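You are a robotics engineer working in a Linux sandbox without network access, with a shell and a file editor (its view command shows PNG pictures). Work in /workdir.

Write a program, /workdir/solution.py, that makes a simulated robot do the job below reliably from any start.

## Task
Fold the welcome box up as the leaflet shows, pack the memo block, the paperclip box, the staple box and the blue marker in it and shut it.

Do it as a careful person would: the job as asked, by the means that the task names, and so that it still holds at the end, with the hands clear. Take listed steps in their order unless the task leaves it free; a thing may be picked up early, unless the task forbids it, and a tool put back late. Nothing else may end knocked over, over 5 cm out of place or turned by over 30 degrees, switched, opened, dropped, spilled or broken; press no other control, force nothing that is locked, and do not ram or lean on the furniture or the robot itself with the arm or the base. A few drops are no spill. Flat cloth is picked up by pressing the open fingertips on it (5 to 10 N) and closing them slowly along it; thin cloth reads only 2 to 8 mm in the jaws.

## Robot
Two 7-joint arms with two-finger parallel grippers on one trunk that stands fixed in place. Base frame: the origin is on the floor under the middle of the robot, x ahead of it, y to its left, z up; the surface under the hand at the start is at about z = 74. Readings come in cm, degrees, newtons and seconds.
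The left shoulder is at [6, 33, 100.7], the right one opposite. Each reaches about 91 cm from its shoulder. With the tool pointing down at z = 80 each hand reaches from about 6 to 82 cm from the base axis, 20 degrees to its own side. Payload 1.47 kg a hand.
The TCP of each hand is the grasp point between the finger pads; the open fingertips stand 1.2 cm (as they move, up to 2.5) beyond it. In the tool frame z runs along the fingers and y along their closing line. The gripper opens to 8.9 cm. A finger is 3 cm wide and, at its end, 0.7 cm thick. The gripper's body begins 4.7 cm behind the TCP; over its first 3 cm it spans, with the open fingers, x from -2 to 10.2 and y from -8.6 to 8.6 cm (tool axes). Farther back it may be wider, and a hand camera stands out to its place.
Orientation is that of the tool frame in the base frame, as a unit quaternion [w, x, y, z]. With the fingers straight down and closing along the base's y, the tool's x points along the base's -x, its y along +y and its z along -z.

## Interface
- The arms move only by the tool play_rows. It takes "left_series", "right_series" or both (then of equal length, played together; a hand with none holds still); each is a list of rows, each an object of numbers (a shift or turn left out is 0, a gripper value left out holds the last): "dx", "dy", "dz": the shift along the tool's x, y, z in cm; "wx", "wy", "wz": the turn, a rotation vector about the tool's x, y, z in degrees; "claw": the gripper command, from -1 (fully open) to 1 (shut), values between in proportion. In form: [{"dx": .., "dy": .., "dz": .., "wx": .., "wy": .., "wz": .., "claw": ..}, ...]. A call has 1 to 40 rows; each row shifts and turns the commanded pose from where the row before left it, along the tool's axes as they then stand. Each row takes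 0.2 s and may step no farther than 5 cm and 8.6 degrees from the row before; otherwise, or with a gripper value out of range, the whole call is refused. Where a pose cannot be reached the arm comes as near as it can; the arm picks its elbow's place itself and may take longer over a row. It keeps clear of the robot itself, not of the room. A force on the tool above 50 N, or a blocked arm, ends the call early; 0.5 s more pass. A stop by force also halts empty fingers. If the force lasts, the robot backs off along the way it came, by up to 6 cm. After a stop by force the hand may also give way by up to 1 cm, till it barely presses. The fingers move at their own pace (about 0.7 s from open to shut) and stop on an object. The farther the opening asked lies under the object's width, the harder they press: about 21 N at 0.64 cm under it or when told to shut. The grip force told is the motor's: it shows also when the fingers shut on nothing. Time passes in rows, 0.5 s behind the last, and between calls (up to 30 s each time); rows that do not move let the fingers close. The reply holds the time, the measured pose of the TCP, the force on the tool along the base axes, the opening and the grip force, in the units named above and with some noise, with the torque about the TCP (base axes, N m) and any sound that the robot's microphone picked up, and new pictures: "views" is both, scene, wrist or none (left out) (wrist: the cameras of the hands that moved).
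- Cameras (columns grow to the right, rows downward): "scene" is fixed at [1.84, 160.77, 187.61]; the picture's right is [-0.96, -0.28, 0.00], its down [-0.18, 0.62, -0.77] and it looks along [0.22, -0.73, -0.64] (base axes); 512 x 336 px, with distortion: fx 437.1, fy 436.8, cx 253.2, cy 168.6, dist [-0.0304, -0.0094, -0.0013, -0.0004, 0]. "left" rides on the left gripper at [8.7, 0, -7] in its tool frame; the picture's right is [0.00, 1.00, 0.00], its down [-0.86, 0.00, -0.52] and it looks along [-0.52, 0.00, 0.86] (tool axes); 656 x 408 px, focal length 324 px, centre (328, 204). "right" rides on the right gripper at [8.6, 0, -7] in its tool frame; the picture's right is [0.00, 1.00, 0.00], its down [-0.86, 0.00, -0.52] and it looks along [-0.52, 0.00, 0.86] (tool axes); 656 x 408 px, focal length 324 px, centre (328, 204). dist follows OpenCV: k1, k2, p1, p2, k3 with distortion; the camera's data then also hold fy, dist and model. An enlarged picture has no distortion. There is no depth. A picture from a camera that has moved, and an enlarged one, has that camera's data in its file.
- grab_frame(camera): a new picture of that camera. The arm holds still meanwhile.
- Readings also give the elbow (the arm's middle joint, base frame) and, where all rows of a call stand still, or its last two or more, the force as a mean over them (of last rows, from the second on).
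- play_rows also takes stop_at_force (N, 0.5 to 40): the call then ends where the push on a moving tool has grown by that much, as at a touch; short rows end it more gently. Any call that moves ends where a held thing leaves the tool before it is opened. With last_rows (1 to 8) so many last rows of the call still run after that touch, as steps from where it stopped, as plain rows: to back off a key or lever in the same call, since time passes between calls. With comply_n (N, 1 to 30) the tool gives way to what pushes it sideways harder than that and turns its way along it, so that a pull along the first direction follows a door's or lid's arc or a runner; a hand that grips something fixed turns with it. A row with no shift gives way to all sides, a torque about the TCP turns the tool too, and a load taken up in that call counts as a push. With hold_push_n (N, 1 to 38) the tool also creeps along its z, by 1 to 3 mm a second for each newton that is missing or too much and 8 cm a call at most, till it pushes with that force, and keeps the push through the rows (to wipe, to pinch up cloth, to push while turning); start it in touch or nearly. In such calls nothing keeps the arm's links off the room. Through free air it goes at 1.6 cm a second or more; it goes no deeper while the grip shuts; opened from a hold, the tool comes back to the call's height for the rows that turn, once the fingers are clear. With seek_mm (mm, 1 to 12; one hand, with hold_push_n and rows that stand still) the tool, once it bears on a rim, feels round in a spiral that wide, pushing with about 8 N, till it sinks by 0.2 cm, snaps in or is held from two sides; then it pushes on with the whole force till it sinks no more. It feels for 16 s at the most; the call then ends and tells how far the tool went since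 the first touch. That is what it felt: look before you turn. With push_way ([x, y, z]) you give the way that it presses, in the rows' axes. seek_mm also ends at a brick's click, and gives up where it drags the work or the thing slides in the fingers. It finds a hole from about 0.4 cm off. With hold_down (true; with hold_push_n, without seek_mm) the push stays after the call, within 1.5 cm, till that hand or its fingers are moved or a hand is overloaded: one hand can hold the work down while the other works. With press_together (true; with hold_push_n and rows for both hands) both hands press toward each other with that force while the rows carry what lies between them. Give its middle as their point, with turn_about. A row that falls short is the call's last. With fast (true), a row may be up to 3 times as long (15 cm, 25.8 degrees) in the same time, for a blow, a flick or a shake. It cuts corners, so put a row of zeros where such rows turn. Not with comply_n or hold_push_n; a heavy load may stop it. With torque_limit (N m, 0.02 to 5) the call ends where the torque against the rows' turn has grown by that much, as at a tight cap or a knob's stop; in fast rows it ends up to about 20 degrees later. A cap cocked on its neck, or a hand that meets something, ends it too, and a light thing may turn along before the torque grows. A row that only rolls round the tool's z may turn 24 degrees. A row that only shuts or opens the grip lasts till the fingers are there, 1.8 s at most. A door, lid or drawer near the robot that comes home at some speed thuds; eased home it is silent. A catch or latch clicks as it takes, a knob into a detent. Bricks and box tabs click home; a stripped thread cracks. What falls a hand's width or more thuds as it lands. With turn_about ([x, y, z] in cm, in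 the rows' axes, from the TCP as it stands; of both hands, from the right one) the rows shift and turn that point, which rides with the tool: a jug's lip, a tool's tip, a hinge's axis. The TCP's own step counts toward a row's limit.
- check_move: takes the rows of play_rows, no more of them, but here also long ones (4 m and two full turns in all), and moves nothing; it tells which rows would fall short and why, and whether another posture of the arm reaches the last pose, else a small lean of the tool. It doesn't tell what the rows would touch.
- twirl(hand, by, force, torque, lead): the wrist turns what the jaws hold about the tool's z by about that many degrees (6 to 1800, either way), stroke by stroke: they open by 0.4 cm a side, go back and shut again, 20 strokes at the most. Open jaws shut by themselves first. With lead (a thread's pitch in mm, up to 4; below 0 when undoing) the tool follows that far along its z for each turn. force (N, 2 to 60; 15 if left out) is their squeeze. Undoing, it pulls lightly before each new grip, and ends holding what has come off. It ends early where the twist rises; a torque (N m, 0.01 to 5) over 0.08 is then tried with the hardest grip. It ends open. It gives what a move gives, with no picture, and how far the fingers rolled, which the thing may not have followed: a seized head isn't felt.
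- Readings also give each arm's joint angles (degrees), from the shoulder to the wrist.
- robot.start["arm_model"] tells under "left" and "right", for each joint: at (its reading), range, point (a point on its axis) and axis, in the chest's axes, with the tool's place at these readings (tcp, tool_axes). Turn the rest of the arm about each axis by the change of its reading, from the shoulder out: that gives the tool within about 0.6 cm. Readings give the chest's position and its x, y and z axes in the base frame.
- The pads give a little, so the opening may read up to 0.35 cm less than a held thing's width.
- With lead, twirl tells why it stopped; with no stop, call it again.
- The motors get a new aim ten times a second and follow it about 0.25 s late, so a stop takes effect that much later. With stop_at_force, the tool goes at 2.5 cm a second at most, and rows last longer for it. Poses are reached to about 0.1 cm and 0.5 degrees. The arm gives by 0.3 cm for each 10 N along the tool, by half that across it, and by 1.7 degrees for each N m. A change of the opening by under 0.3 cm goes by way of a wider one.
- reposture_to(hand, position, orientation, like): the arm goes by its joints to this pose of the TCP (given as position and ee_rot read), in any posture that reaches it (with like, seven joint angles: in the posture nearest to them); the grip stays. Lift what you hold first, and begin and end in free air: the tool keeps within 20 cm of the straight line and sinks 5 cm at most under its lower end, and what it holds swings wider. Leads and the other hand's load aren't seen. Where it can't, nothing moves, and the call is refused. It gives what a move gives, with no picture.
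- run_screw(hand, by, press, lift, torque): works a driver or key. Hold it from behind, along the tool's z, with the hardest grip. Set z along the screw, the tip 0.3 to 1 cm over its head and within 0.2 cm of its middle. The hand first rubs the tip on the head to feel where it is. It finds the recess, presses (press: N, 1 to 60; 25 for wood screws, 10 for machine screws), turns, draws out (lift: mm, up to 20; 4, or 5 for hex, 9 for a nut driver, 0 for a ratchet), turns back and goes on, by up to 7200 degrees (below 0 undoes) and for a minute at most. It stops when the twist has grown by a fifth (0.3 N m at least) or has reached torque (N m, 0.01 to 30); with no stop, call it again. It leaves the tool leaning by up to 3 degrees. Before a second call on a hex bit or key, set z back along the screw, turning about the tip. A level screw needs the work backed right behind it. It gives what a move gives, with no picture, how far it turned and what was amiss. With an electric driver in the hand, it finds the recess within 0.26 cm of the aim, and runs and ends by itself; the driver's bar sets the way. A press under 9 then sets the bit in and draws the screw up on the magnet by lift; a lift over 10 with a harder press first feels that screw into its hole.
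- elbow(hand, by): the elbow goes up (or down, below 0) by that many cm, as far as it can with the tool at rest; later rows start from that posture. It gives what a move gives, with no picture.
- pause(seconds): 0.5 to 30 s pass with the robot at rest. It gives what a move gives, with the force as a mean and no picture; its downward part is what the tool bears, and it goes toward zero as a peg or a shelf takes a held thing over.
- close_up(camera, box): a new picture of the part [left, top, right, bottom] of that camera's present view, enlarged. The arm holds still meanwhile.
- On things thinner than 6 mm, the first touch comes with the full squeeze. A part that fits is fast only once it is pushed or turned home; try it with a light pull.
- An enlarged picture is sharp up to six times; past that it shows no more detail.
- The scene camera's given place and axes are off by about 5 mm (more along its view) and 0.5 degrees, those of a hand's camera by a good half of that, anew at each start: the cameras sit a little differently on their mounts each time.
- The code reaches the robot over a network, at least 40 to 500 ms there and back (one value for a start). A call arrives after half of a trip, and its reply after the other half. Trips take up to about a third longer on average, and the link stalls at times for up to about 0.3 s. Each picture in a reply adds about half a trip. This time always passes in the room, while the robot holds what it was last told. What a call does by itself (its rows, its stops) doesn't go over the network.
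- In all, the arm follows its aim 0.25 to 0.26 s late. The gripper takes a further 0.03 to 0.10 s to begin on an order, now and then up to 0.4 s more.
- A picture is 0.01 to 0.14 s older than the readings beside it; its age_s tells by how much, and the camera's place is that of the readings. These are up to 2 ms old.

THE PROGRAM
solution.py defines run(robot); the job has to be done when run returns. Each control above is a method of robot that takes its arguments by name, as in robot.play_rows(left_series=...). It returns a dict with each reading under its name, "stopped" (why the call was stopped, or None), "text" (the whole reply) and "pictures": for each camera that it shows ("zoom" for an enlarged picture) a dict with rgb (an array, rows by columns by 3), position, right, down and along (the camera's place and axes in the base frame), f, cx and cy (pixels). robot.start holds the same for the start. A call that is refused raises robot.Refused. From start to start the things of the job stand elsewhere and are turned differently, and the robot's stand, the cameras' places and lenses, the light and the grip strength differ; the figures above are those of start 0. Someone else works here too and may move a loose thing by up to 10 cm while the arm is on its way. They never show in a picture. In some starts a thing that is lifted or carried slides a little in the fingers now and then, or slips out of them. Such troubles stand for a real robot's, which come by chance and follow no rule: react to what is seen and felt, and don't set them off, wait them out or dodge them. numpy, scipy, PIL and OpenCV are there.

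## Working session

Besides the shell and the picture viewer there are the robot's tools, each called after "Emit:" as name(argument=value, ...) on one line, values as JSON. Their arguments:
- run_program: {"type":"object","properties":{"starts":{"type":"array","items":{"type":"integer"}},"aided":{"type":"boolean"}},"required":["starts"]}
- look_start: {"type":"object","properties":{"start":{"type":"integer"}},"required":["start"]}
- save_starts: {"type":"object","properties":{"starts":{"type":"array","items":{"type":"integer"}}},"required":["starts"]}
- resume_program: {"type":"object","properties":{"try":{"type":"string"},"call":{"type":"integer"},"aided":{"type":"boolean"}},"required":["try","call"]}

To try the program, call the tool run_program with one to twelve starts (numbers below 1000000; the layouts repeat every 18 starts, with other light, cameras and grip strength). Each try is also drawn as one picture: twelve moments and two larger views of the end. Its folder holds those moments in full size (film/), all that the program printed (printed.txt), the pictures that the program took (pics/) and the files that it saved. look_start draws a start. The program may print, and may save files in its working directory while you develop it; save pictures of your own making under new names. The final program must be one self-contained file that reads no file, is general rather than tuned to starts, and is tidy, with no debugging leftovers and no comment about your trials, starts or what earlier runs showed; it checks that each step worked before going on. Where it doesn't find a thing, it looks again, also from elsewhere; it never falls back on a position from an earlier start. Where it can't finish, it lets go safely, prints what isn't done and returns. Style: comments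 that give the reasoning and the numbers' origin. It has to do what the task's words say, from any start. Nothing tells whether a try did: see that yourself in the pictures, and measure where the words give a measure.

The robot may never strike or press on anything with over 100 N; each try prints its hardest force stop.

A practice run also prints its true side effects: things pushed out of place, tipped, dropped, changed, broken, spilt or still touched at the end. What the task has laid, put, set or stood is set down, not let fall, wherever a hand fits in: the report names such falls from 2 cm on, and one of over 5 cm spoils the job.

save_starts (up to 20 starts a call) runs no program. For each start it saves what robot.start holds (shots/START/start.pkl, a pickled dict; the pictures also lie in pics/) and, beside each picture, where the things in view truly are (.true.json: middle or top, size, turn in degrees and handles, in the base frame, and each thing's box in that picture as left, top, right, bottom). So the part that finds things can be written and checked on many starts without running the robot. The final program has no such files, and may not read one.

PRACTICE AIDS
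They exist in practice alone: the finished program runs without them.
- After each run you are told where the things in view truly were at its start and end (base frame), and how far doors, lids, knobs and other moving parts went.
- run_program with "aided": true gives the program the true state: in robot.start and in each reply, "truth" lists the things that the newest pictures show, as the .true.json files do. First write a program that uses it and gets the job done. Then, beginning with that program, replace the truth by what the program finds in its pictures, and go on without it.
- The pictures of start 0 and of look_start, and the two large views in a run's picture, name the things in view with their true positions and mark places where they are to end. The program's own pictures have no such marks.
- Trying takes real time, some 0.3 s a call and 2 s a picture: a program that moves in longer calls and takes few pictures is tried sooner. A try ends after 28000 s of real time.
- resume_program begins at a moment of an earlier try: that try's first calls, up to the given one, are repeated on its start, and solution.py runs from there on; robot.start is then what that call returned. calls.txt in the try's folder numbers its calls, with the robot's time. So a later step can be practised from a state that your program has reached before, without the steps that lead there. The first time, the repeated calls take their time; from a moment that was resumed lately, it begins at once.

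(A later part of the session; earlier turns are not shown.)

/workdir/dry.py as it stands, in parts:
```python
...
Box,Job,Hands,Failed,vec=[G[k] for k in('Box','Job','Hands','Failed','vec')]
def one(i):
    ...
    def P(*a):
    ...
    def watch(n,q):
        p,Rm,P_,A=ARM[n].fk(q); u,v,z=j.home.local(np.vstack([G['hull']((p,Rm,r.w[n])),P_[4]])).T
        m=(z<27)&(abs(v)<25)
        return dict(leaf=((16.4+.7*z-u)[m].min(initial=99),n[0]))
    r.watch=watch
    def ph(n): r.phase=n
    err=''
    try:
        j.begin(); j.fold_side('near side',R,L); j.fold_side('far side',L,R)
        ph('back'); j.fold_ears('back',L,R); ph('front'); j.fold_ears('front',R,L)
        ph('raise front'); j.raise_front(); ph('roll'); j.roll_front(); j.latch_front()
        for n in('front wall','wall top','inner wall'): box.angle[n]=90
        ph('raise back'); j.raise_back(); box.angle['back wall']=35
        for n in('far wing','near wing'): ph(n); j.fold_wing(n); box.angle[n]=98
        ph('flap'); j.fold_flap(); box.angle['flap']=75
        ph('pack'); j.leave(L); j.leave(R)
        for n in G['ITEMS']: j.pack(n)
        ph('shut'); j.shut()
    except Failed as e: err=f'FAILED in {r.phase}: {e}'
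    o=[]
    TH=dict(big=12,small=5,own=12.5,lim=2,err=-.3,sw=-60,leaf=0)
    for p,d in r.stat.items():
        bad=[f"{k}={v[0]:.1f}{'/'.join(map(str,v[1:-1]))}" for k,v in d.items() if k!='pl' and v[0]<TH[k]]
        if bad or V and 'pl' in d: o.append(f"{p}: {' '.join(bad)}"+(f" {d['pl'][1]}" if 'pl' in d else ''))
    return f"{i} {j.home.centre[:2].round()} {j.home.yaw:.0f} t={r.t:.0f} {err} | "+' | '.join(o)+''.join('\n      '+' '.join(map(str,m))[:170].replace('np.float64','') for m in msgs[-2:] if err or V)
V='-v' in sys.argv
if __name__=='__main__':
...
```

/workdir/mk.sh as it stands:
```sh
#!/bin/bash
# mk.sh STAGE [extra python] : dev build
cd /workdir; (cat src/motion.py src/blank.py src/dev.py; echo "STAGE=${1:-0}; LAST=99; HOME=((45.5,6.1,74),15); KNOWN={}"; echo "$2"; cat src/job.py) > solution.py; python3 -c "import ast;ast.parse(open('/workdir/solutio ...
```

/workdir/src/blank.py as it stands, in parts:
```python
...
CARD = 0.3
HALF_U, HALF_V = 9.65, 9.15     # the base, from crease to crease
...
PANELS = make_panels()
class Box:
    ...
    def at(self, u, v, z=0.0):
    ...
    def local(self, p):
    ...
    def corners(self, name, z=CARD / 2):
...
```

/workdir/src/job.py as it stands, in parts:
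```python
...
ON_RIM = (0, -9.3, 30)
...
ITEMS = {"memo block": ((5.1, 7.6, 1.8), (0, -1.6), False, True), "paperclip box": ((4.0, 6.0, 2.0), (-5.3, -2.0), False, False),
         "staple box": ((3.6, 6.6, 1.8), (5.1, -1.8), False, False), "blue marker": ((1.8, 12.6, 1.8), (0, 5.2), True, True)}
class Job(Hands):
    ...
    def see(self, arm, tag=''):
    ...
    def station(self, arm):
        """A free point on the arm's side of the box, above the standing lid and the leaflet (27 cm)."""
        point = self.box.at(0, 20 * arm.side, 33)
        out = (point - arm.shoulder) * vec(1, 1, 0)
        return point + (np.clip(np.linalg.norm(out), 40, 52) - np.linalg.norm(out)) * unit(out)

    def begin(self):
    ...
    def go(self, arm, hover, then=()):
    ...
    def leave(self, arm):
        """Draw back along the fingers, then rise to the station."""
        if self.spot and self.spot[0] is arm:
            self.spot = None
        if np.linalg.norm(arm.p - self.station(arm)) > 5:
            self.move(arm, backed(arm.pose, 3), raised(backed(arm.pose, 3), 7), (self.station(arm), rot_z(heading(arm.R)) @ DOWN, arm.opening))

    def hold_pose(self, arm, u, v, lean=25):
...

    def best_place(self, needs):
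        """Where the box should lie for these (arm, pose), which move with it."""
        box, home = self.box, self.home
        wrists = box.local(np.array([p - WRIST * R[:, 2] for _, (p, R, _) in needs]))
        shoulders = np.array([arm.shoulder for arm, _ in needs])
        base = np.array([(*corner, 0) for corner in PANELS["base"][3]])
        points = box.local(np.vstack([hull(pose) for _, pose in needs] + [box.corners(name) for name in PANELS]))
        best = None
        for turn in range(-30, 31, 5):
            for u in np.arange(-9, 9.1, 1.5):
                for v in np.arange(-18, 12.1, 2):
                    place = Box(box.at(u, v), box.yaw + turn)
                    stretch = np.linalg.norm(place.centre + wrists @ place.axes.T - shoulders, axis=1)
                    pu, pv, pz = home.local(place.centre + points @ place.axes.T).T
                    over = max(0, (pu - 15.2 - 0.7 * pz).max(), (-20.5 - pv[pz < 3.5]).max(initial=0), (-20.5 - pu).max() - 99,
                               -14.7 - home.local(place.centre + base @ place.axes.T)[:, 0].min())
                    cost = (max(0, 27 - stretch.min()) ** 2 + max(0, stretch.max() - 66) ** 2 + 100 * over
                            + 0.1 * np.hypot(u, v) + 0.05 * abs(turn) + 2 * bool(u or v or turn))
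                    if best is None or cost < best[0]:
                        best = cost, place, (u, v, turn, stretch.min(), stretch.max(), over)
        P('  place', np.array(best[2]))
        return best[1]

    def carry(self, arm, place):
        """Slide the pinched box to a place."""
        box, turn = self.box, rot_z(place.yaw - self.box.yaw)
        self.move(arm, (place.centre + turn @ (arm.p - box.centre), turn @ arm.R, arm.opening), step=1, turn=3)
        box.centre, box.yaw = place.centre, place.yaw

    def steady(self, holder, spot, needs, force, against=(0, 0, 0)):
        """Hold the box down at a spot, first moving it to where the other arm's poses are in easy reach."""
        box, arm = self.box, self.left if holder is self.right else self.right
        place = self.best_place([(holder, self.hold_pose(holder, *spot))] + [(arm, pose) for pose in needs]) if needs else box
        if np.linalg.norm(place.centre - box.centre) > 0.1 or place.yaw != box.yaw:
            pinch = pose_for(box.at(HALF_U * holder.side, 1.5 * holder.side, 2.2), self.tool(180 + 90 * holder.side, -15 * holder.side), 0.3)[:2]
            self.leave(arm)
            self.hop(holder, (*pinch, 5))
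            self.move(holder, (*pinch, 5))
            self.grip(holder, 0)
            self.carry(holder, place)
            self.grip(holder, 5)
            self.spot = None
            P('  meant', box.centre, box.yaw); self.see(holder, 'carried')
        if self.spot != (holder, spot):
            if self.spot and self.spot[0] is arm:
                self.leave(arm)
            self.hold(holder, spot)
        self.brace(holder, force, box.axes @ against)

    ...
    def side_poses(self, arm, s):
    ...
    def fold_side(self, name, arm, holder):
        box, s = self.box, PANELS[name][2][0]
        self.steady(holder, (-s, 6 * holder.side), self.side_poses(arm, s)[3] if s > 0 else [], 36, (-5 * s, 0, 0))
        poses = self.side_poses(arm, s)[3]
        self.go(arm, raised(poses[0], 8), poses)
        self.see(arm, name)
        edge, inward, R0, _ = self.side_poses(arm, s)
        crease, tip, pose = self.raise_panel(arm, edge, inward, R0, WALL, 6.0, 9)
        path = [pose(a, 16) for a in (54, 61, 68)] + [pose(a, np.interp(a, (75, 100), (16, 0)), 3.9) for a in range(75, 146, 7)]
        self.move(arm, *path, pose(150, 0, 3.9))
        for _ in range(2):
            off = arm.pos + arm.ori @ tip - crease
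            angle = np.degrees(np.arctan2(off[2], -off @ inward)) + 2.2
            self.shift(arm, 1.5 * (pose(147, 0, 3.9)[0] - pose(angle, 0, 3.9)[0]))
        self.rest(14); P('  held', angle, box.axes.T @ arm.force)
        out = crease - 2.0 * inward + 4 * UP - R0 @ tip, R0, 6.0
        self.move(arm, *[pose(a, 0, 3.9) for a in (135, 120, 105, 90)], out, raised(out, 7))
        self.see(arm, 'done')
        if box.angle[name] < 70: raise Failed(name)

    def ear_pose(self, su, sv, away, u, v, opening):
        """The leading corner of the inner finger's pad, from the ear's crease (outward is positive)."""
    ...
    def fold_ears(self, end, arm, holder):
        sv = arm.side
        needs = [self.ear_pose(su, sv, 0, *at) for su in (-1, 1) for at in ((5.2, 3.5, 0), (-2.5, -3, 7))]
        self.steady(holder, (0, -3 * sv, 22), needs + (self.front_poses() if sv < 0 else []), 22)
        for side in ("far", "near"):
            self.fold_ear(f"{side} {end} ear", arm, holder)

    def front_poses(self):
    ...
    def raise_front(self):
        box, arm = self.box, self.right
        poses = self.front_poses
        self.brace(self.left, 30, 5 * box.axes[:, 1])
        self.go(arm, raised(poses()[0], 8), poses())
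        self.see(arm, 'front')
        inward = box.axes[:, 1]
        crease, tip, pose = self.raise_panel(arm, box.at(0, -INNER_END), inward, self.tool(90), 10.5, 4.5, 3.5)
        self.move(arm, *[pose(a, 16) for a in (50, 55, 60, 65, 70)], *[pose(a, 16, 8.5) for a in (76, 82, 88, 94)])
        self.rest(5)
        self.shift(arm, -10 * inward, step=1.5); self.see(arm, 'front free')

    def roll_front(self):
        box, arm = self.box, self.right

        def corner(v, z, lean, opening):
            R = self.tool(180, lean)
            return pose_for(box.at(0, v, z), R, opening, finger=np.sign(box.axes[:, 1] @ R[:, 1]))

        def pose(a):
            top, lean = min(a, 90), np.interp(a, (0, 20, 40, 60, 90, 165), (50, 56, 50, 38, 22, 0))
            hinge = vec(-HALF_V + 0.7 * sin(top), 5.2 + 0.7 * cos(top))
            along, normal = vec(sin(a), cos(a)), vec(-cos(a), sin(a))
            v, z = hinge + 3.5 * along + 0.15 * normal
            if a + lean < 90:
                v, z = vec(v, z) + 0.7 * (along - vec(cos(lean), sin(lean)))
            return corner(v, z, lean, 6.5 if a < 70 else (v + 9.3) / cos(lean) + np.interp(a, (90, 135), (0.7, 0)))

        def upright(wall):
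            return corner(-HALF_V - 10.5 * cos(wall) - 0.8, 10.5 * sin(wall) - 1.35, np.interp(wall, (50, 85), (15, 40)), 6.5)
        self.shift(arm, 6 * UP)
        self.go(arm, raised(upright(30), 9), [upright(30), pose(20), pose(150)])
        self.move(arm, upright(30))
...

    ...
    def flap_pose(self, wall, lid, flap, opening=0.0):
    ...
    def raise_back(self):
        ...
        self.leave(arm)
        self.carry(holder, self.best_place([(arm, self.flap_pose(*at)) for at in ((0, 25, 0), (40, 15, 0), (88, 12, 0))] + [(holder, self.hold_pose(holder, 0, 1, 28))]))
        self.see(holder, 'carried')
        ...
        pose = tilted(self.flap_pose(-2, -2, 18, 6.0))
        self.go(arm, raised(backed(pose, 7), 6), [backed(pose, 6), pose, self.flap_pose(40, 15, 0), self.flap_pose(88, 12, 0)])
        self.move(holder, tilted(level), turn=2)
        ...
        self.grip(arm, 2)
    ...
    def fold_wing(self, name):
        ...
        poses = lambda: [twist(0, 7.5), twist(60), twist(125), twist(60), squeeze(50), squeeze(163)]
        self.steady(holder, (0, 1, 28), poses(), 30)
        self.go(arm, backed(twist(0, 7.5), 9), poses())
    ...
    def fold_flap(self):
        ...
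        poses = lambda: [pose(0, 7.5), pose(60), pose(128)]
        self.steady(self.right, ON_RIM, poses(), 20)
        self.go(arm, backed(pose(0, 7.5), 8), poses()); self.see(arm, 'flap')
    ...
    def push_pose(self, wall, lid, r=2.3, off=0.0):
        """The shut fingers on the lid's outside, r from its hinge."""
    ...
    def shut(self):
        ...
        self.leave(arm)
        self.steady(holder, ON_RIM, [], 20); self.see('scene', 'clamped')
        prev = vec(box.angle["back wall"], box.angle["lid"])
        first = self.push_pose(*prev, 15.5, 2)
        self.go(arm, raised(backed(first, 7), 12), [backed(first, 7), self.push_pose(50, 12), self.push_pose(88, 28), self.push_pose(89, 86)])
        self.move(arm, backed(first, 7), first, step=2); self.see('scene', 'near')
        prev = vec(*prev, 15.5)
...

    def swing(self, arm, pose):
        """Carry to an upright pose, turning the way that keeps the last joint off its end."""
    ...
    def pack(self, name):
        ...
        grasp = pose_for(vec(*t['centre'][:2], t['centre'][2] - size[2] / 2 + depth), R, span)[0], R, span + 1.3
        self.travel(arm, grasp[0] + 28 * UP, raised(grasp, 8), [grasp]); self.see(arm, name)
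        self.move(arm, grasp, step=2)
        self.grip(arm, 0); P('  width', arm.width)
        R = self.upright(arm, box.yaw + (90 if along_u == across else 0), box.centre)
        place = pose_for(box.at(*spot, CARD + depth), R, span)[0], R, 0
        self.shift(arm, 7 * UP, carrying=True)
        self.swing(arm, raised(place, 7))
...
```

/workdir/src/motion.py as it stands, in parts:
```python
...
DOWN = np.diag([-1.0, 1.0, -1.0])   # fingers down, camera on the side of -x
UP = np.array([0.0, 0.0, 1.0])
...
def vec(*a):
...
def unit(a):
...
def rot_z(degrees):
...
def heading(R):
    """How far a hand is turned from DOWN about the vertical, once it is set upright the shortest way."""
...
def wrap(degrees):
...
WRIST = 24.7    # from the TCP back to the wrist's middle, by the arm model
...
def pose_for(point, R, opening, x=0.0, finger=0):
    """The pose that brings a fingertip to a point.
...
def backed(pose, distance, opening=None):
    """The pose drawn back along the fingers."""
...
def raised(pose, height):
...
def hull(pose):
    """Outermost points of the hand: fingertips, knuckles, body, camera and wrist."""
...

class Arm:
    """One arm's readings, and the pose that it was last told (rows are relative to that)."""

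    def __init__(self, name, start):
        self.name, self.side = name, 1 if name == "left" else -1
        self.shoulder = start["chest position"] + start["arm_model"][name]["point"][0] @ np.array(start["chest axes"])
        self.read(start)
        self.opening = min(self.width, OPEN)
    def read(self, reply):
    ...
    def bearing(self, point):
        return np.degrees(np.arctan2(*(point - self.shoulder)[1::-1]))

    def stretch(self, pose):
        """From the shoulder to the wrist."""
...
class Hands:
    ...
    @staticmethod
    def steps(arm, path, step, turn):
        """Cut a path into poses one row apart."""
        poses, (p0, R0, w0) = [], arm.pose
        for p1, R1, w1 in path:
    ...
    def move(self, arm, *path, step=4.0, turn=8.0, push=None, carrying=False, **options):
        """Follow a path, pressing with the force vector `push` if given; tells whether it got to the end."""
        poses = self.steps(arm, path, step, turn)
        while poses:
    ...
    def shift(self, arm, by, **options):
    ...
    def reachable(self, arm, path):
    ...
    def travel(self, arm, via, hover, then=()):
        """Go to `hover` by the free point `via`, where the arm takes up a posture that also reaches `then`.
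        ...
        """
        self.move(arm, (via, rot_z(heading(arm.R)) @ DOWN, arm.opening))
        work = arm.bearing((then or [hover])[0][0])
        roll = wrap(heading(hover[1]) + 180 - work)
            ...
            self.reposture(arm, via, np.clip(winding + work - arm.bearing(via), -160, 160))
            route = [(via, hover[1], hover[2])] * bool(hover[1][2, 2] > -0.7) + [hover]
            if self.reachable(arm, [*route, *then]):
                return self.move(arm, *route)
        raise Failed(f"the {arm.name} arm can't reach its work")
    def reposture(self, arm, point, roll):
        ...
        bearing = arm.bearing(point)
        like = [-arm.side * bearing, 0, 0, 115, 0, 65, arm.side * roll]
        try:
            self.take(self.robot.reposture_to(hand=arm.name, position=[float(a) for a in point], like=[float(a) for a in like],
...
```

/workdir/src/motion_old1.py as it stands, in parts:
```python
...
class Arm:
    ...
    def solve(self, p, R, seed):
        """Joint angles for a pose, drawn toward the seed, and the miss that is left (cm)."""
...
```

```bash
cd /workdir && python3 - <<'E'
s=open('/workdir/src/motion.py').read()
s=s.replace('''class Arm:
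    """One arm's readings''','''class Linkage:
    """An arm's joints as the robot describes them, worked out for many postures (rows of q) at once."""

    def __init__(self, model, chest, chest_axes):
        self.zero, self.range = np.array(model["at"]), np.array(model["range"])
        self.points = chest + np.array([*model["point"], model["tcp"]]) @ chest_axes
        self.axes, self.tool = np.array(model["axis"]) @ chest_axes, (model["tool_axes"] @ chest_axes).T

    def forward(self, q):
        """The joints' points with the TCP last, the joints' axes, and the tool's axes."""
        R, points, axes = np.eye(3)[None], [np.tile(self.points[0], (len(q), 1))], []
        for i, axis in enumerate(self.axes):
            R = R @ Rotation.from_rotvec(np.outer(q[:, i] - self.zero[i], axis), degrees=True).as_matrix()
            points.append(points[-1] + R @ (self.points[i + 1] - self.points[i]))
            axes.append(R @ axis)
        return np.stack(points, 1), np.stack(axes, 1), R @ self.tool

    def follow(self, q, p, R, rounds):
        """Move toward poses with the least joint motion, as the arm does. Gives the postures and the cm that they miss by."""
        for _ in range(rounds + 1):
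            points, axes, tool = self.forward(q)
            # A radian of turn counts as 20 cm.
            miss = np.c_[p - points[:, 7], 20 * Rotation.from_matrix(R @ tool.swapaxes(1, 2)).as_rotvec()]
            J = np.concatenate([np.cross(axes, points[:, 7:] - points[:, :7]), 20 * axes], 2)
            step = np.degrees(J @ np.linalg.solve(J.swapaxes(1, 2) @ J + np.eye(6), miss[..., None]))[..., 0]
            q = q + step * 25 / np.maximum(25, abs(step).max(1, keepdims=True))
        return q, np.linalg.norm(miss, axis=1)

    def skeleton(self, q):
        """Points along the middle of the foot and upper arm (5), the forearm (4), and the hand with its camera (5)."""
        points, axes, tool = self.forward(q)
        shoulder, upper, elbow, wrist, tcp = (points[:, i] for i in (0, 2, 3, 4, 7))
        fore = axes[:, 4] * np.sum((elbow - wrist) * axes[:, 4], 1, keepdims=True)
        hand = [tcp + tool @ vec(*a) for a in ((0, 0, -WRIST), (0, 0, -15), (0, -5, -5), (0, 5, -5), (8.7, 0, -7))]
        return np.stack([shoulder - 22 * UP, shoulder - 11 * UP, shoulder, (shoulder + upper) / 2, upper]
                        + [wrist + s * fore for s in (1, 0.67, 0.33, 0)] + hand, 1)


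class Arm:
    """One arm's readings''')
s=s.replace('''        self.shoulder = start["chest position"] + start["arm_model"][name]["point"][0] @ np.array(start["chest axes"])
''','''        self.linkage = Linkage(start["arm_model"][name], np.array(start["chest position"]), np.array(start["chest axes"]))
        self.shoulder = self.linkage.points[0]
''')
s=s.replace('''        return np.degrees(np.arctan2(*(point - self.shoulder)[1::-1]))
''','''        return np.degrees(np.arctan2(*(point - self.shoulder).T[1::-1]))

    def elbow_up(self, bearing, roll):
        """Joint angles with the elbow over the line to the hand; at roll 0 the camera is on the side away from the shoulder."""
        return np.stack(np.broadcast_arrays(-self.side * bearing, 0, 0, 115, 0, 65, self.side * roll), -1)

    def rehearse(self, poses, turns, shifts):
        """Play poses through on the model, turned about the vertical and shifted in many ways at once.

        Gives for each way how strained it is (0 is at ease), and the arm's skeleton at each pose.
        """
        spin = Rotation.from_rotvec(np.outer(turns, UP), degrees=True).as_matrix()
        first, upright = shifts + spin @ poses[0][0], heading(poses[0][1])
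        bearing = self.bearing(first)
        q = self.elbow_up(bearing, wrap(upright + turns + 180 - bearing))
        q = self.linkage.follow(q, first + 10 * UP, spin @ rot_z(upright) @ DOWN, 6)[0]
        strain, skeletons, (low, high) = np.zeros(len(q)), [], self.linkage.range.T
        for i, (p, R, _) in enumerate(poses):
            q, miss = self.linkage.follow(q, shifts + spin @ p, spin @ R, 2 if i else 7)
            skeletons.append(self.linkage.skeleton(q))
            # 12 degrees are kept in hand at each joint's end, and 40 at a straight elbow, where its reach ends.
            margin = np.minimum(np.minimum(q - low, high - q).min(1) - 12, q[:, 3] - 40)
            strain = np.maximum(strain, 3 * np.maximum(0, miss - 0.3) + 0.15 * np.maximum(0, -margin)
                                + crowding(skeletons[-1][:, :5], skeletons[-1][:, 8:]))
        return strain, skeletons
''')
s=s.replace('''class Linkage:''','''def crowding(a, b):
    """By how much two sets of skeleton points are nearer than 15 cm; check_move objects from 12 cm on."""
    return np.maximum(0, 15 - np.linalg.norm(a[:, :, None] - b[:, None], axis=3).min((1, 2)))


class Linkage:''')
s=s.replace('''        like = [-arm.side * bearing, 0, 0, 115, 0, 65, arm.side * roll]
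''','''        like = arm.elbow_up(bearing, roll)
''')
s=s.replace('''        self.move(arm, (via, rot_z(heading(arm.R)) @ DOWN, arm.opening))
''','''        self.move(arm, arm.upright_at(via))
''')
s=s.replace('''    def stretch(self, pose):''','''    def upright_at(self, point):
        """The upright pose at a point that leaves the last joint about as it is."""
        return point, rot_z(heading(self.R) + self.bearing(point) - self.bearing(self.p)) @ DOWN, self.opening

    def stretch(self, pose):''')
s=s.replace('''    def steps(arm, path, step, turn):
        """Cut a path into poses one row apart."""
        poses, (p0, R0, w0) = [], arm.pose''','''    def steps(start, path, step, turn):
        """Cut a path into poses one row apart."""
        poses, (p0, R0, w0) = [], start''').replace("self.steps(arm, ","self.steps(arm.pose, ")
open('/workdir/src/motion.py','w').write(s)

s=open('/workdir/src/job.py').read()
i,k=s.index("    def best_place"),s.index("    def carry(")
s=s[:i]+'''    def best_place(self, holder, held, paths):
        """Where the box should lie for one arm to hold it in a pose while the other follows these paths.

        It stays on the ground that the flat blank covered: the leaflet stands 1.7 cm or more behind
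        that and leans away by 0.7 cm a cm, and the tray lies beyond its front end.
        """
        box, home, arm = self.box, self.home, self.other(holder)
        u, v, turns = np.mgrid[-9:9.1:1.5, -18:12.1:2, -30:31:5].reshape(3, -1)
        spin = Rotation.from_rotvec(np.outer(turns, UP), degrees=True).as_matrix()
        centres = box.centre + np.c_[u, v, 0 * u] @ box.axes.T
        points = np.vstack([box.corners(name) for name in PANELS] + [hull(pose) for path in paths for pose in path])
        pu, pv, pz = home.local(centres[:, None] + (points - box.centre) @ spin.swapaxes(1, 2)).T
        over = np.max([(pu - 15.2 - 0.7 * pz).max(0), np.where(pz < 3.5, -20.5 - pv, 0).max(0), (-14.7 - pu[:4]).max(0)], 0)
        cost = 30 * np.maximum(over, 0) + 0.03 * np.hypot(u, v) + 0.015 * abs(turns) + 0.7 * (abs(u) + abs(v) + abs(turns) > 0)
        best = np.argsort(cost)[:600]
        cost, ways = cost[best], (turns[best], centres[best] - spin[best] @ box.centre)
        strain, (still,) = holder.rehearse([held], *ways)
        for path in paths:
            more, skeletons = arm.rehearse([path[0]] + self.steps(path[0], path[1:], 8, 16), *ways)
            near = np.max([np.maximum(crowding(s[:, :9], still), crowding(s, still[:, :9])) for s in skeletons], 0)
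            strain = np.maximum(strain, more + near)
        i = best[np.argmin(cost + strain)]
        P('  place', np.array([u[i], v[i], turns[i], 10 * strain[np.argmin(cost + strain)], 10 * strain[0], 10 * over[i]]))
        return Box(centres[i], box.yaw + turns[i])

    def other(self, arm):
        return self.left if arm is self.right else self.right

'''+s[k:]
s=s.replace("self.best_place([(holder, self.hold_pose(holder, *spot))] + [(arm, pose) for pose in needs]) if needs","self.best_place(holder, self.hold_pose(holder, *spot), needs) if needs")
s=s.replace("self.side_poses(arm, s)[3] if s > 0","[self.side_poses(arm, s)[3]] if s > 0")
s=s.replace('''        needs = [self.ear_pose(su, sv, 0, *at) for su in (-1, 1) for at in ((5.2, 3.5, 0), (-2.5, -3, 7))]
        self.steady(holder, (0, -3 * sv, 22), needs + (self.front_poses() if sv < 0 else []), 22)''','''        needs = [[self.ear_pose(su, sv, 3 - 3 * su, *at) for at in ((5.2, 3.5, 0), (-2.5, -3, 7))] for su in (-1, 1)]
        self.steady(holder, (0, -3 * sv, 22), needs + ([self.front_poses(), self.roll_poses()] if sv < 0 else []), 22)''')
s=s.replace('''    def roll_front(self):
        box, arm = self.box, self.right

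        def corner''','''    def roll_poses(self):
        upright, pose = self.rolling()
        return [upright(30), pose(0), pose(20), pose(60), pose(150)]

    def rolling(self):
        box = self.box

        def corner''').replace('''        self.shift(arm, 6 * UP)
        self.go(arm, raised(upright(30), 9), [upright(30), pose(20), pose(150)])''','''        return upright, pose

    def roll_front(self):
        arm, (upright, pose) = self.right, self.rolling()
        self.shift(arm, 6 * UP)
        self.go(arm, raised(upright(30), 9), self.roll_poses())''')
s=s.replace("self.best_place([(arm, self.flap_pose(*at)) for at in ((0, 25, 0), (40, 15, 0), (88, 12, 0))] + [(holder, self.hold_pose(holder, 0, 1, 28))]))",
 "self.best_place(holder, self.hold_pose(holder, 0, 1, 28), [[backed(self.flap_pose(8, 0, 18), 7), *[self.flap_pose(a, 14, 0) for a in (4, 45, 88)]]]))")
s=s.replace("[backed(pose, 6), pose, self.flap_pose(40, 15, 0), self.flap_pose(88, 12, 0)])","[backed(pose, 6), pose, self.flap_pose(45, 14, 0)])")
s=s.replace("self.steady(holder, (0, 1, 28), poses(), 30)","self.steady(holder, (0, 1, 28), [[backed(twist(0), 9), *poses()]], 30)")
s=s.replace("self.steady(self.right, ON_RIM, poses(), 20)","self.steady(self.right, ON_RIM, [[backed(pose(0), 8), *poses()]], 20)")
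s=s.replace('''        self.steady(holder, ON_RIM, [], 20); self.see('scene', 'clamped')
        prev = vec(box.angle["back wall"], box.angle["lid"])
''','''        prev = vec(box.angle["back wall"], box.angle["lid"])
        poses = lambda: [backed(self.push_pose(*prev, 15.5, 2), 7), self.push_pose(50, 12), self.push_pose(88, 28), self.push_pose(89, 86)]
        self.steady(holder, ON_RIM, [poses()], 20); self.see('scene', 'clamped')
''').replace("[backed(first, 7), self.push_pose(50, 12), self.push_pose(88, 28), self.push_pose(89, 86)])","poses())")
s=s.replace("(self.station(arm), rot_z(heading(arm.R)) @ DOWN, arm.opening))","arm.upright_at(self.station(arm)))")
open('/workdir/src/job.py','w').write(s)
E
./mk.sh 0 && export OMP_NUM_THREADS=1; time python3 dry.py 0:18
```

```text
0 [38. 30.] 23 t=722  | back: big=11.1grip/base [[2, 12, -10, 6, 120, 0]] | raise back: big=10.5grip/wrist [[0, -2, 0, 0, 29, 0]] | far wing: big=11.7grip/base [[0, -2, 10, 0, 23, 0]] | pack: err=-5.0r sw=-179.9r | shut: lim=1.2r/4 err=-8.1r sw=-180.0r [[0, 0, 0, 0, 0, 0]]
1 [46. 18.] 3 t=708  | raise back: big=10.5grip/wrist [[0, 0, 0, 0, 0, 0]] | far wing: err=-0.7l sw=-175.6l [[0, 0, 15, 0, 182, 0]] | near wing: err=-16.9l sw=-176.6l [[0, 0, 0, 8, 8, 0]] | pack: big=12.0wrist/grip err=-0.9r sw=-178.9r
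2 [40. 21.] -7 t=706  | far side: lim=0.5l/7 [[-4, 0, 0, 20, 20, 0]] | far back ear: lim=0.1l/7 | raise back: big=10.5grip/wrist [[0, 0, 0, 0, 0, 0]]
3 [40.  9.] 13 t=731  | raise back: big=10.5grip/wrist [[0, 4, -10, 0, 18, 0]]
4 [46. 22.] 10 t=712  | raise back: big=10.5grip/wrist [[0, 0, 0, 0, 0, 0]] | pack: err=-1.4r sw=-101.5r
5 [43. 22.] -8 t=694  | far side: lim=1.1l/7 [[-4, 12, 0, 16, 22, 0]] | far back ear: lim=1.5l/7 | raise back: big=10.5grip/wrist [[2, -4, 15, 0, 216, 0]] | far wing: err=-0.4l sw=-177.0l [[0, -4, 10, 0, 186, 0]] | near wing: err=-16.1l sw=-145.7l [[0, 0, 0, 0, 0, 0]] | pack: err=-1.2r sw=-179.4r
6 [46.  6.] 15 t=736  | raise back: big=10.5grip/wrist [[3, 12, -5, 0, 26, 0]] | near wing: err=-0.6l [[2, 4, 0, 0, 12, 0]] | pack: err=-1.8r sw=-179.9r | shut: sw=-168.2r [[0, 0, 0, 0, 0, 0]]
7 [49.  7.] 17 t=732  | raise back: big=10.5grip/wrist [[0, 10, -10, 0, 23, 0]] | near wing: err=-23.0l sw=-176.0l [[0, 2, -5, 0, 13, 0]]
8 [38. 22.] -20 t=729  | far side: lim=0.1r/7 [[-4, 8, 0, 12, 34, 0]] | raise front: lim=1.9r/7 | roll: err=-1.1r sw=-178.8r | raise back: big=10.5grip/wrist [[0, -8, 15, 0, 401, 0]] | pack: err=-4.9r sw=-179.9r | shut: lim=1.1r/4 err=-5.7r sw=-179.8r [[0, 0, 0, 0, 0, 0]]
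9 [39. 11.] 12 t=178 FAILED in near back ear: the left arm can't reach its work | 
      near back ear    check 4 would fall short [-22. -57.  -6. 175.   3.  78.  68.] 0.0 ((27.178747729828004), 'base', 'grip') ((9.652099652129754), 'grip'
10 [41. 16.] -6 t=710  | raise back: big=10.5grip/wrist [[0, 0, 0, 0, 0, 0]] | far wing: sw=-178.3l [[-2, -2, 5, 0, 104, 0]] | near wing: err=-24.7l sw=-147.4l [[0, 0, 0, 0, 0, 0]] | pack: leaf=-4.8r
11 [41. 20.] -17 t=717  | far side: lim=0.0l/7 [[-4, 12, 0, 11, 27, 0]] | raise front: lim=0.0r/7 | raise back: big=10.5grip/wrist [[2, -4, 20, 0, 323, 0]] | far wing: err=-0.6l sw=-172.4l [[0, -2, 15, 0, 234, 0]] | near wing: err=-16.8l sw=-141.4l [[0, 0, 0, 0, 0, 0]] | pack: err=-32.8r sw=-179.9r | shut: err=-5.9r sw=-179.2r [[0, 0, 0, 0, 0, 0]]
12 [49. 20.] -8 t=714  | far back ear: lim=0.2l/7 | raise back: big=10.5grip/wrist [[-2, -4, 0, 0, 177, 0]] | far wing: err=-0.7l sw=-179.8l [[3, -2, 20, 0, 272, 0]] | near wing: err=-2.0l [[2, 0, -5, 0, 24, 0]] | pack: big=10.7wrist/grip err=-11.0r sw=-179.7r leaf=-7.0r
13 [41. -1.] 12 t=738  | raise back: big=10.5grip/wrist [[-3, 10, -10, 0, 40, 0]] | flap: sw=-69.5l [[0, 0, 0, 0, 0, 0]] | pack: sw=-74.7l | shut: sw=-74.7l [[0, 0, 0, 0, 0, 0]]
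14 [46. 22.] -11 t=698  | far side: lim=0.7l/7 [[-4, 10, 0, 16, 26, 0]] | raise back: big=10.5grip/wrist [[2, -4, 15, 0, 245, 0]] | far wing: err=-0.6l sw=-175.4l [[2, -4, 15, 0, 241, 0]] | near wing: err=-16.5l sw=-152.2l [[0, 0, 0, 7, 7, 0]] | pack: err=-1.4r sw=-174.3r
15 [57. 22.] 1 t=731  | raise back: big=10.5grip/wrist [[2, 0, 10, 0, 198, 0]] | far wing: err=-0.5l sw=-177.8l [[0, -6, 15, 0, 305, 0]] | near wing: err=-2.1l sw=-65.8l [[0, 0, -10, 0, 83, 0]] | pack: err=-4.9r sw=-179.9r | shut: lim=1.0r/4 err=-4.5r sw=-179.8r [[0, 0, 0, 0, 0, 0]]
16 [51. 28.] 1 t=732  | far side: lim=0.2l/7 [[-4, 12, 0, 19, 22, 0]] | raise back: big=10.5grip/wrist [[2, -2, 10, 0, 180, 0]] | near wing: err=-2.2l [[0, 0, -10, 0, 45, 0]] | pack: err=-2.8r sw=-180.0r | shut: err=-6.3r sw=-179.6r [[0, 0, 0, 0, 0, 0]]
17 [48. 29.] -7 t=150 FAILED in back: the right arm can't reach its work | far side: lim=0.0l/7 err=-11.1r sw=-178.5r [[-4, 12, 0, 7, 25, 0]]
      back    check 2 would fall short [ 66.  73.   4.  27.   0.  64. 164.] 0.9 ((24.737657202682897), 'grip', 'base') ((19.760693745307684), 'fore', 'upper
      back    check 2 would fall short [  47.   83.   85.   37.  -84.   74. -175.] 2.8 ((26.205938542996332), 'grip', 'base') ((20.559252352077323), 'fore',
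real	1m19.031s
user	2m35.019s
sys	0m0.972s
```

```bash
cd /workdir && python3 - <<'E'
s=open('/workdir/src/motion.py').read()
s=s.replace('''            route = [(via, hover[1], hover[2])] * bool(hover[1][2, 2] > -0.7) + [hover]
            if self.reachable(arm, [*route, *then]):
                return self.move(arm, *route)''','''            if self.reachable(arm, [hover, *then]):
                return self.move(arm, hover)''')
s=s.replace('''            # 12 degrees are kept in hand at each joint's end, and 40 at a straight elbow, where its reach ends.
            margin = np.minimum(np.minimum(q - low, high - q).min(1) - 12, q[:, 3] - 40)
            strain = np.maximum(strain, 3 * np.maximum(0, miss - 0.3) + 0.15 * np.maximum(0, -margin)
''','''            # Near a joint's end the arm swings its elbow out; the elbow itself is straight at 23 degrees.
            at_end, straight = np.maximum(0, 5 - np.minimum(q - low, high - q).min(1)), np.maximum(0, 55 - q[:, 3])
            strain = np.maximum(strain, 3 * np.maximum(0, miss - 0.3) + 0.07 * at_end + 0.15 * straight
''')
s=s.replace('''    def upright_at(self, point):''','''    def handy(self, point):
        """The nearest place at this height where the upright hand is neither cramped nor stretched."""
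        out = (point - self.shoulder) * vec(1, 1, 0)
        return point + (np.clip(np.linalg.norm(out), 40, 52) - np.linalg.norm(out)) * unit(out)

    def upright_at(self, point):''')
open('/workdir/src/motion.py','w').write(s)
s=open('/workdir/src/job.py').read()
s=s.replace('''        point = self.box.at(0, 20 * arm.side, 33)
        out = (point - arm.shoulder) * vec(1, 1, 0)
        return point + (np.clip(np.linalg.norm(out), 40, 52) - np.linalg.norm(out)) * unit(out)
''','''        return arm.handy(self.box.at(0, 20 * arm.side, 33))
''')
s=s.replace("def best_place(self, holder, held, paths):","def best_place(self, holder, holds, paths):")
s=s.replace('''        strain, (still,) = holder.rehearse([held], *ways)
''','''        strain = 0
        for pose in holds:
            more, (_, still) = holder.rehearse([raised(pose, 7), pose], *ways)
            strain = np.maximum(strain, more)
''')
s=s.replace("self.best_place(holder, self.hold_pose(holder, 0, 1, 28), ","self.best_place(holder, [holder.pose, self.hold_pose(holder, 0, 1, 28)], ")
s=s.replace('''    def steady(self, holder, spot, needs, force, against=(0, 0, 0)):''','''    def steady(self, holder, spot, needs, force, against=(0, 0, 0), later=()):''')
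s=s.replace('''        place = self.best_place(holder, self.hold_pose(holder, *spot), needs) if needs else box
''','''        pinch = pose_for(box.at(HALF_U * holder.side, 1.5 * holder.side, 2.2), self.tool(180 + 90 * holder.side, -15 * holder.side), 0.3)[:2]
        place = self.best_place(holder, [(*pinch, 5), *later, self.hold_pose(holder, *spot)], needs) if needs else box
''').replace('''            pinch = pose_for(box.at(HALF_U * holder.side, 1.5 * holder.side, 2.2), self.tool(180 + 90 * holder.side, -15 * holder.side), 0.3)[:2]
            self.leave(arm)''','''            self.leave(arm)''')
s=s.replace("[[backed(pose(0), 8), *poses()]], 20)","[[backed(pose(0), 8), *poses()]], 20, later=[self.place_pose(name) for name in ITEMS])")
s=s.replace('''    def swing(self''','''    def place_pose(self, name):
        size, spot, along_u, across = ITEMS[name]
        R = self.upright(self.right, self.box.yaw + (90 if along_u == across else 0), self.box.centre)
        return pose_for(self.box.at(*spot, CARD + 0.35), R, size[0] if across else size[1])[0], R, 0

    def swing(self''')
s=s.replace('''        R = self.upright(arm, box.yaw + (90 if along_u == across else 0), box.centre)
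        place = pose_for(box.at(*spot, CARD + depth), R, span)[0], R, 0
''','''        place = self.place_pose(name)
''')
s=s.replace("self.travel(arm, grasp[0] + 28 * UP,","self.travel(arm, arm.handy(grasp[0] + 25 * UP),")
open('/workdir/src/job.py','w').write(s)
s=open('/workdir/dry.py').read()
s=s.replace("big=12,","big=12 if p!='raise back' else 10.4,").replace("    TH=dict(","    TH=lambda p:dict(").replace("TH[k]","TH(p)[k]").replace("lim=2,","lim=-1,q4=35,")
s=s.replace("return dict(leaf=","return dict(q4=(q[3],n[0]),leaf=")
open('/workdir/dry.py','w').write(s)
E
./mk.sh 0 && export OMP_NUM_THREADS=1; time python3 dry.py 0:18
```

```text
0 [38. 30.] 23 t=718  | 
1 [46. 18.] 3 t=700  | pack: big=11.5wrist/grip
2 [40. 21.] -7 t=700  | 
3 [40.  9.] 13 t=724  | 
4 [46. 22.] 10 t=711  | 
5 [43. 22.] -8 t=704  | pack: big=11.8wrist/grip
6 [46.  6.] 15 t=731  | 
7 [49.  7.] 17 t=712  | pack: big=11.9wrist/grip
8 [38. 22.] -20 t=702  | 
9 [39. 11.] 12 t=178 FAILED in near back ear: the left arm can't reach its work | 
      near back ear    check 4 would fall short [-22. -57.  -6. 175.   3.  78.  68.] 0.0 ((27.178747729828004), 'base', 'grip') ((9.652099652129754), 'grip'
10 [41. 16.] -6 t=713  | pack: leaf=-4.8r
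11 [41. 20.] -17 t=705  | 
12 [49. 20.] -8 t=718  | near wing: err=-1.3l sw=-174.4l q4=21.6l [[2, 0, -5, 0, 53, 0]] | pack: big=9.2wrist/grip leaf=-7.0r
13 [41. -1.] 12 t=738  | 
14 [46. 22.] -11 t=699  | pack: big=11.2wrist/grip
15 [57. 22.] 1 t=717  | near wing: err=-1.4l q4=25.0l [[0, 0, -10, 0, 94, 0]] | pack: big=9.8wrist/grip
16 [51. 28.] 1 t=718  | near wing: err=-1.3l sw=-179.1l q4=16.0l [[2, 0, -5, 0, 56, 0]] | pack: big=9.8wrist/grip
17 [48. 29.] -7 t=721  | near wing: err=-1.1l q4=24.9l [[3, 2, 0, 0, 28, 0]] | pack: big=10.3wrist/grip
real	1m25.519s
user	2m42.521s
sys	0m1.020s
```

```bash
cd /workdir && python3 - <<'E'
s=open('/workdir/dry.py').read()
s=s.replace("    def ph(n): r.phase=n\n","""    def ph(n): r.phase=n
    if TR:
        orig=r.reply
        def rep(*a,**k):
            o=orig(*a,**k)
            if r.phase in TR: print(r.n,sys._getframe(1).f_code.co_name[:6],[f.f_code.co_name for f in (sys._getframe(2),sys._getframe(3),sys._getframe(4))],*[f"{n[0]} {j.home.local(o[n+'_position']).round()} {r.q[n].round()}" for n in ARM])
            return o
        r.reply=rep
""").replace("V='-v' in sys.argv","import os; TR=os.environ.get('TR'); V='-v' in sys.argv").replace("v[1:-1]))}","v[1:-1]))}@{v[-1]+1}")
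open('/workdir/dry.py','w').write(s)
E
export OMP_NUM_THREADS=1; TR="near wing,pack" python3 dry.py 12 | sed -E 's/ +/ /g; s/\. / /g' | cut -c1-190 | grep -v "grab\|pause" | head -64; python3 dry.py -v 9
```

```text
199 play_r ['move', 'leave', 'steady'] l [-8 23 33.] [-48 -18 27 116 8 80 151.] r [-2 6 3.] [39 60 15 66 18 48 98.]
200 play_r ['move', 'shift', 'hop'] l [-8 23 33.] [-48 -18 27 116 8 80 151.] r [-2 6 11.] [ 39 53 15 65 18 55 101.]
201 play_r ['move', 'hop', 'steady'] l [-8 23 33.] [-48 -18 27 116 8 80 151.] r [-8 -3 11.] [ 44 32 10 95 12 47 107.]
202 play_r ['move', 'steady', 'fold_wing'] l [-8 23 33.] [-48 -18 27 116 8 80 151.] r [-8 -3 5.] [ 44 38 10 97 12 39 106.]
203 play_r ['move', 'grip', 'steady'] l [-8 23 33.] [-48 -18 27 116 8 80 151.] r [-8 -3 5.] [ 44 38 10 97 12 39 106.]
204 play_r ['move', 'carry', 'steady'] l [-8 23 33.] [-48 -18 27 116 8 80 151.] r [-7 -1 5.] [ 46 40 8 94 12 39 111.]
205 play_r ['move', 'grip', 'steady'] l [-8 23 33.] [-48 -18 27 116 8 80 151.] r [-7 -1 5.] [ 46 40 8 94 12 39 111.]
206 play_r ['move', 'shift', 'hop'] l [-8 23 33.] [-48 -18 27 116 8 80 151.] r [-7 -1 11.] [ 46 34 8 92 12 47 113.]
207 play_r ['move', 'hop', 'hold'] l [-8 23 33.] [-48 -18 27 116 8 80 151.] r [-0 7 11.] [ 40 55 13 62 18 54 105.]
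208 play_r ['move', 'hold', 'steady'] l [-8 23 33.] [-48 -18 27 116 8 80 151.] r [-0 7 3.] [ 40 61 13 62 19 47 102.]
209 play_r ['move', 'press', 'hold'] l [-8 23 33.] [-48 -18 27 116 8 80 151.] r [-0 7 3.] [ 40 61 13 62 19 47 102.]
210 play_r ['move', 'press', 'brace'] l [-8 23 33.] [-48 -18 27 116 8 80 151.] r [-0 7 3.] [ 40 61 13 62 19 47 102.]
211 play_r ['move', 'travel', 'go'] l [-8 23 33.] [-49 -17 27 116 8 80 151.] r [-0 7 3.] [ 40 61 13 62 19 47 102.]
212 repost ['reposture', 'travel', 'go'] l [-8 23 33.] [-17 -15 0 116 0 79 17.] r [-0 7 3.] [ 40 61 13 62 19 47 102.]
213 play_r ['move', 'travel', 'go'] l [-31 26 17.] [-24 -39 -66 157 16 72 -50.] r [-0 7 3.] [ 40 61 13 62 19 47 102.]
214 play_r ['move', 'fold_wing', 'one'] l [-25 21 12.] [-13 -37 -67 168 25 55 -53.] r [-0 7 3.] [ 40 61 13 62 19 47 102.]
215 play_r ['move', 'grip', 'fold_wing'] l [-25 21 12.] [-13 -37 -67 168 25 55 -53.] r [-0 7 3.] [ 40 61 13 62 19 47 102.]
216 play_r ['move', 'fold_wing', 'one'] l [-18 23 15.] [-31 -5 -13 138 28 76 84.] r [-0 7 3.] [ 40 61 13 62 19 47 102.]
218 play_r ['move', 'fold_wing', 'one'] l [-21 21 16.] [-29 -32 -19 162 28 59 34.] r [-0 7 3.] [ 40 61 13 62 19 47 102.]
219 play_r ['move', 'grip', 'fold_wing'] l [-21 21 16.] [-29 -32 -19 162 28 59 34.] r [-0 7 3.] [ 40 61 13 62 19 47 102.]
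220 play_r ['move', 'fold_wing', 'one'] l [-23 23 20.] [-33 -35 -21 156 23 69 35.] r [-0 7 3.] [ 40 61 13 62 19 47 102.]
221 play_r ['move', 'fold_wing', 'one'] l [-25 21 12.] [-19 -48 -73 177 18 45 -52.] r [-0 7 3.] [ 40 61 13 62 19 47 102.]
222 play_r ['move', 'fold_wing', 'one'] l [-20 23 12.] [ -0 -48 -76 172 26 34 -50.] r [-0 7 3.] [ 40 61 13 62 19 47 102.]
224 play_r ['move', 'fold_wing', 'one'] l [-24 21 12.] [-15 -48 -73 176 20 42 -51.] r [-0 7 3.] [ 40 61 13 62 19 47 102.]
225 play_r ['move', 'fold_wing', 'one'] l [-29 24 15.] [-31 -50 -69 170 13 61 -48.] r [-0 7 3.] [ 40 61 13 62 19 47 102.]
248 play_r ['move', 'leave', 'one'] l [-5 14 33.] [ -7 -15 4 116 1 79 12.] r [ 5 -13 8.] [22 36 13 98 32 46 78.]
249 play_r ['move', 'leave', 'one'] l [-5 14 33.] [ -7 -15 4 116 1 79 12.] r [ 5 -26 33.] [ 28 8 4 90 -1 82 109.]
250 play_r ['move', 'travel', 'pack'] l [-5 14 33.] [ -7 -15 4 116 1 79 12.] r [ 11 -35 28.] [ 21 8 -2 98 0 74 108.]
251 repost ['reposture', 'travel', 'pack'] l [-5 14 33.] [ -7 -15 4 116 1 79 12.] r [ 11 -35 28.] [ 19 8 -0 98 0 74 -79.]
252 play_r ['move', 'travel', 'pack'] l [-5 14 33.] [ -7 -15 4 116 1 79 12.] r [ 13 -34 11.] [ 19 22 -0 109 0 50 -79.]
253 play_r ['move', 'pack', 'one'] l [-5 14 33.] [ -7 -15 4 116 1 79 12.] r [ 13 -34 3.] [ 19 30 -0 111 0 39 -79.]
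254 play_r ['move', 'grip', 'pack'] l [-5 14 33.] [ -7 -15 4 116 1 79 12.] r [ 13 -34 3.] [ 19 30 -0 111 0 39 -79.]
255 play_r ['move', 'shift', 'pack'] l [-5 14 33.] [ -7 -15 4 116 1 79 12.] r [ 13 -34 10.] [ 19 22 -0 109 0 48 -79.]
256 play_r ['move', 'swing', 'pack'] l [-5 14 33.] [ -7 -15 4 116 1 79 12.] r [ 1 -5 10.] [ 42 42 8 78 -6 60 -61.]
257 play_r ['move', 'pack', 'one'] l [-5 14 33.] [ -7 -15 4 116 1 79 12.] r [ 1 -5 4.] [ 43 47 7 80 -7 53 -60.]
258 play_r ['move', 'pack', 'one'] l [-5 14 33.] [ -7 -15 4 116 1 79 12.] r [ 1 -5 3.] [ 43 48 7 80 -7 52 -60.]
259 play_r ['move', 'grip', 'pack'] l [-5 14 33.] [ -7 -15 4 116 1 79 12.] r [ 1 -5 3.] [ 43 48 7 80 -7 52 -60.]
260 play_r ['move', 'shift', 'pack'] l [-5 14 33.] [ -7 -15 4 116 1 79 12.] r [ 1 -5 13.] [ 42 40 8 77 -6 64 -61.]
261 play_r ['move', 'travel', 'pack'] l [-5 14 33.] [ -7 -15 4 116 1 79 12.] r [ 13 -39 28.] [ 20 8 -6 98 1 73 -65.]
262 repost ['reposture', 'travel', 'pack'] l [-5 14 33.] [ -7 -15 4 116 1 79 12.] r [ 13 -39 28.] [ 15 8 -0 98 0 73 -89.]
263 play_r ['move', 'travel', 'pack'] l [-5 14 33.] [ -7 -15 4 116 1 79 12.] r [ 23 -35 11.] [ 15 38 -0 84 0 59 -89.]
264 play_r ['move', 'pack', 'one'] l [-5 14 33.] [ -7 -15 4 116 1 79 12.] r [ 23 -35 3.] [ 15 44 -0 86 0 49 -89.]
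265 play_r ['move', 'grip', 'pack'] l [-5 14 33.] [ -7 -15 4 116 1 79 12.] r [ 23 -35 3.] [ 15 44 -0 86 0 49 -89.]
266 play_r ['move', 'shift', 'pack'] l [-5 14 33.] [ -7 -15 4 116 1 79 12.] r [ 23 -35 10.] [ 15 38 -0 84 0 57 -89.]
267 play_r ['move', 'swing', 'pack'] l [-5 14 33.] [ -7 -15 4 116 1 79 12.] r [-3 -8 10.] [57 32 -8 95 6 53 24.]
268 play_r ['move', 'pack', 'one'] l [-5 14 33.] [ -7 -15 4 116 1 79 12.] r [-3 -8 4.] [56 38 -8 96 7 46 24.]
269 play_r ['move', 'pack', 'one'] l [-5 14 33.] [ -7 -15 4 116 1 79 12.] r [-3 -8 2.] [56 39 -7 96 7 45 24.]
270 play_r ['move', 'grip', 'pack'] l [-5 14 33.] [ -7 -15 4 116 1 79 12.] r [-3 -8 2.] [56 39 -7 96 7 45 24.]
271 play_r ['move', 'shift', 'pack'] l [-5 14 33.] [ -7 -15 4 116 1 79 12.] r [-3 -8 12.] [57 30 -9 93 5 57 25.]
272 play_r ['move', 'travel', 'pack'] l [-5 14 33.] [ -7 -15 4 116 1 79 12.] r [ 10 -33 28.] [ 43 9 -23 99 4 73 25.]
273 repost ['reposture', 'travel', 'pack'] l [-5 14 33.] [ -7 -15 4 116 1 79 12.] r [ 10 -33 28.] [ 22 8 -0 99 0 73 -75.]
274 play_r ['move', 'travel', 'pack'] l [-5 14 33.] [ -7 -15 4 116 1 79 12.] r [ 20 -27 11.] [ 22 39 -0 82 0 59 -75.]
275 play_r ['move', 'pack', 'one'] l [-5 14 33.] [ -7 -15 4 116 1 79 12.] r [ 20 -27 3.] [ 22 46 -0 84 0 50 -75.]
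276 play_r ['move', 'grip', 'pack'] l [-5 14 33.] [ -7 -15 4 116 1 79 12.] r [ 20 -27 3.] [ 22 46 -0 84 0 50 -75.]
277 play_r ['move', 'shift', 'pack'] l [-5 14 33.] [ -7 -15 4 116 1 79 12.]12 [49 20.] -8 t=718 | near wing: err=-1.3l@199 sw=-174.4l@199 q4=21.6l@199 [[2, 0, -5, 0, 53, 0]] | pack: big=9.2w
 r [ 20 -27 10.] [ 22 39 -0 83 0 58 -75.]
278 play_r ['move', 'swing', 'pack'] l [-5 14 33.] [ -7 -15 4 116 1 79 12.] r [ 6 -3 10.] [ 51 54 -10 57 9 69 20.]
279 play_r ['move', 'pack', 'one'] l [-5 14 33.] [ -7 -15 4 116 1 79 12.] r [ 6 -3 3.] [ 51 59 -10 60 10 62 20.]
280 play_r ['move', 'pack', 'one'] l [-5 14 33.] [ -7 -15 4 116 1 79 12.] r [ 6 -3 2.] [ 51 60 -10 60 10 61 20.]
281 play_r ['move', 'grip', 'pack'] l [-5 14 33.] [ -7 -15 4 116 1 79 12.] r [ 6 -3 2.] [ 51 60 -10 60 10 61 20.]
282 play_r ['move', 'shift', 'pack'] l [-5 14 33.] [ -7 -15 4 116 1 79 12.] r [ 6 -3 12.] [ 51 53 -10 55 9 72 20.]
283 play_r ['move', 'travel', 'pack'] l [-5 14 33.] [ -7 -15 4 116 1 79 12.] r [ 5 -37 28.] [ 46 -4 -25 112 -2 72 26.]
284 repost ['reposture', 'travel', 'pack'] l [-5 14 33.] [ -7 -15 4 116 1 79 12.] r [ 5 -37 28.] [ 21 -4 -0 112 0 72 -82.]
285 play_r ['move', 'travel', 'pack'] l [-5 14 33.] [ -7 -15 4 116 1 79 12.] r [ 5 -37 11.] [ 21 7 -0 129 0 44 -82.]
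9 [39. 11.] 12 t=178 FAILED in near back ear: the left arm can't reach its work | far side:  [[-4, 0, 0, 0, 0, 0]] | back:  [[2, 12, -10, 49, 151, 0]]
      near back ear    check 4 would fall short [-22. -57.  -6. 175.   3.  78.  68.] 0.0 ((27.178747729828004), 'base', 'grip') ((9.652099652129754), 'grip'
```

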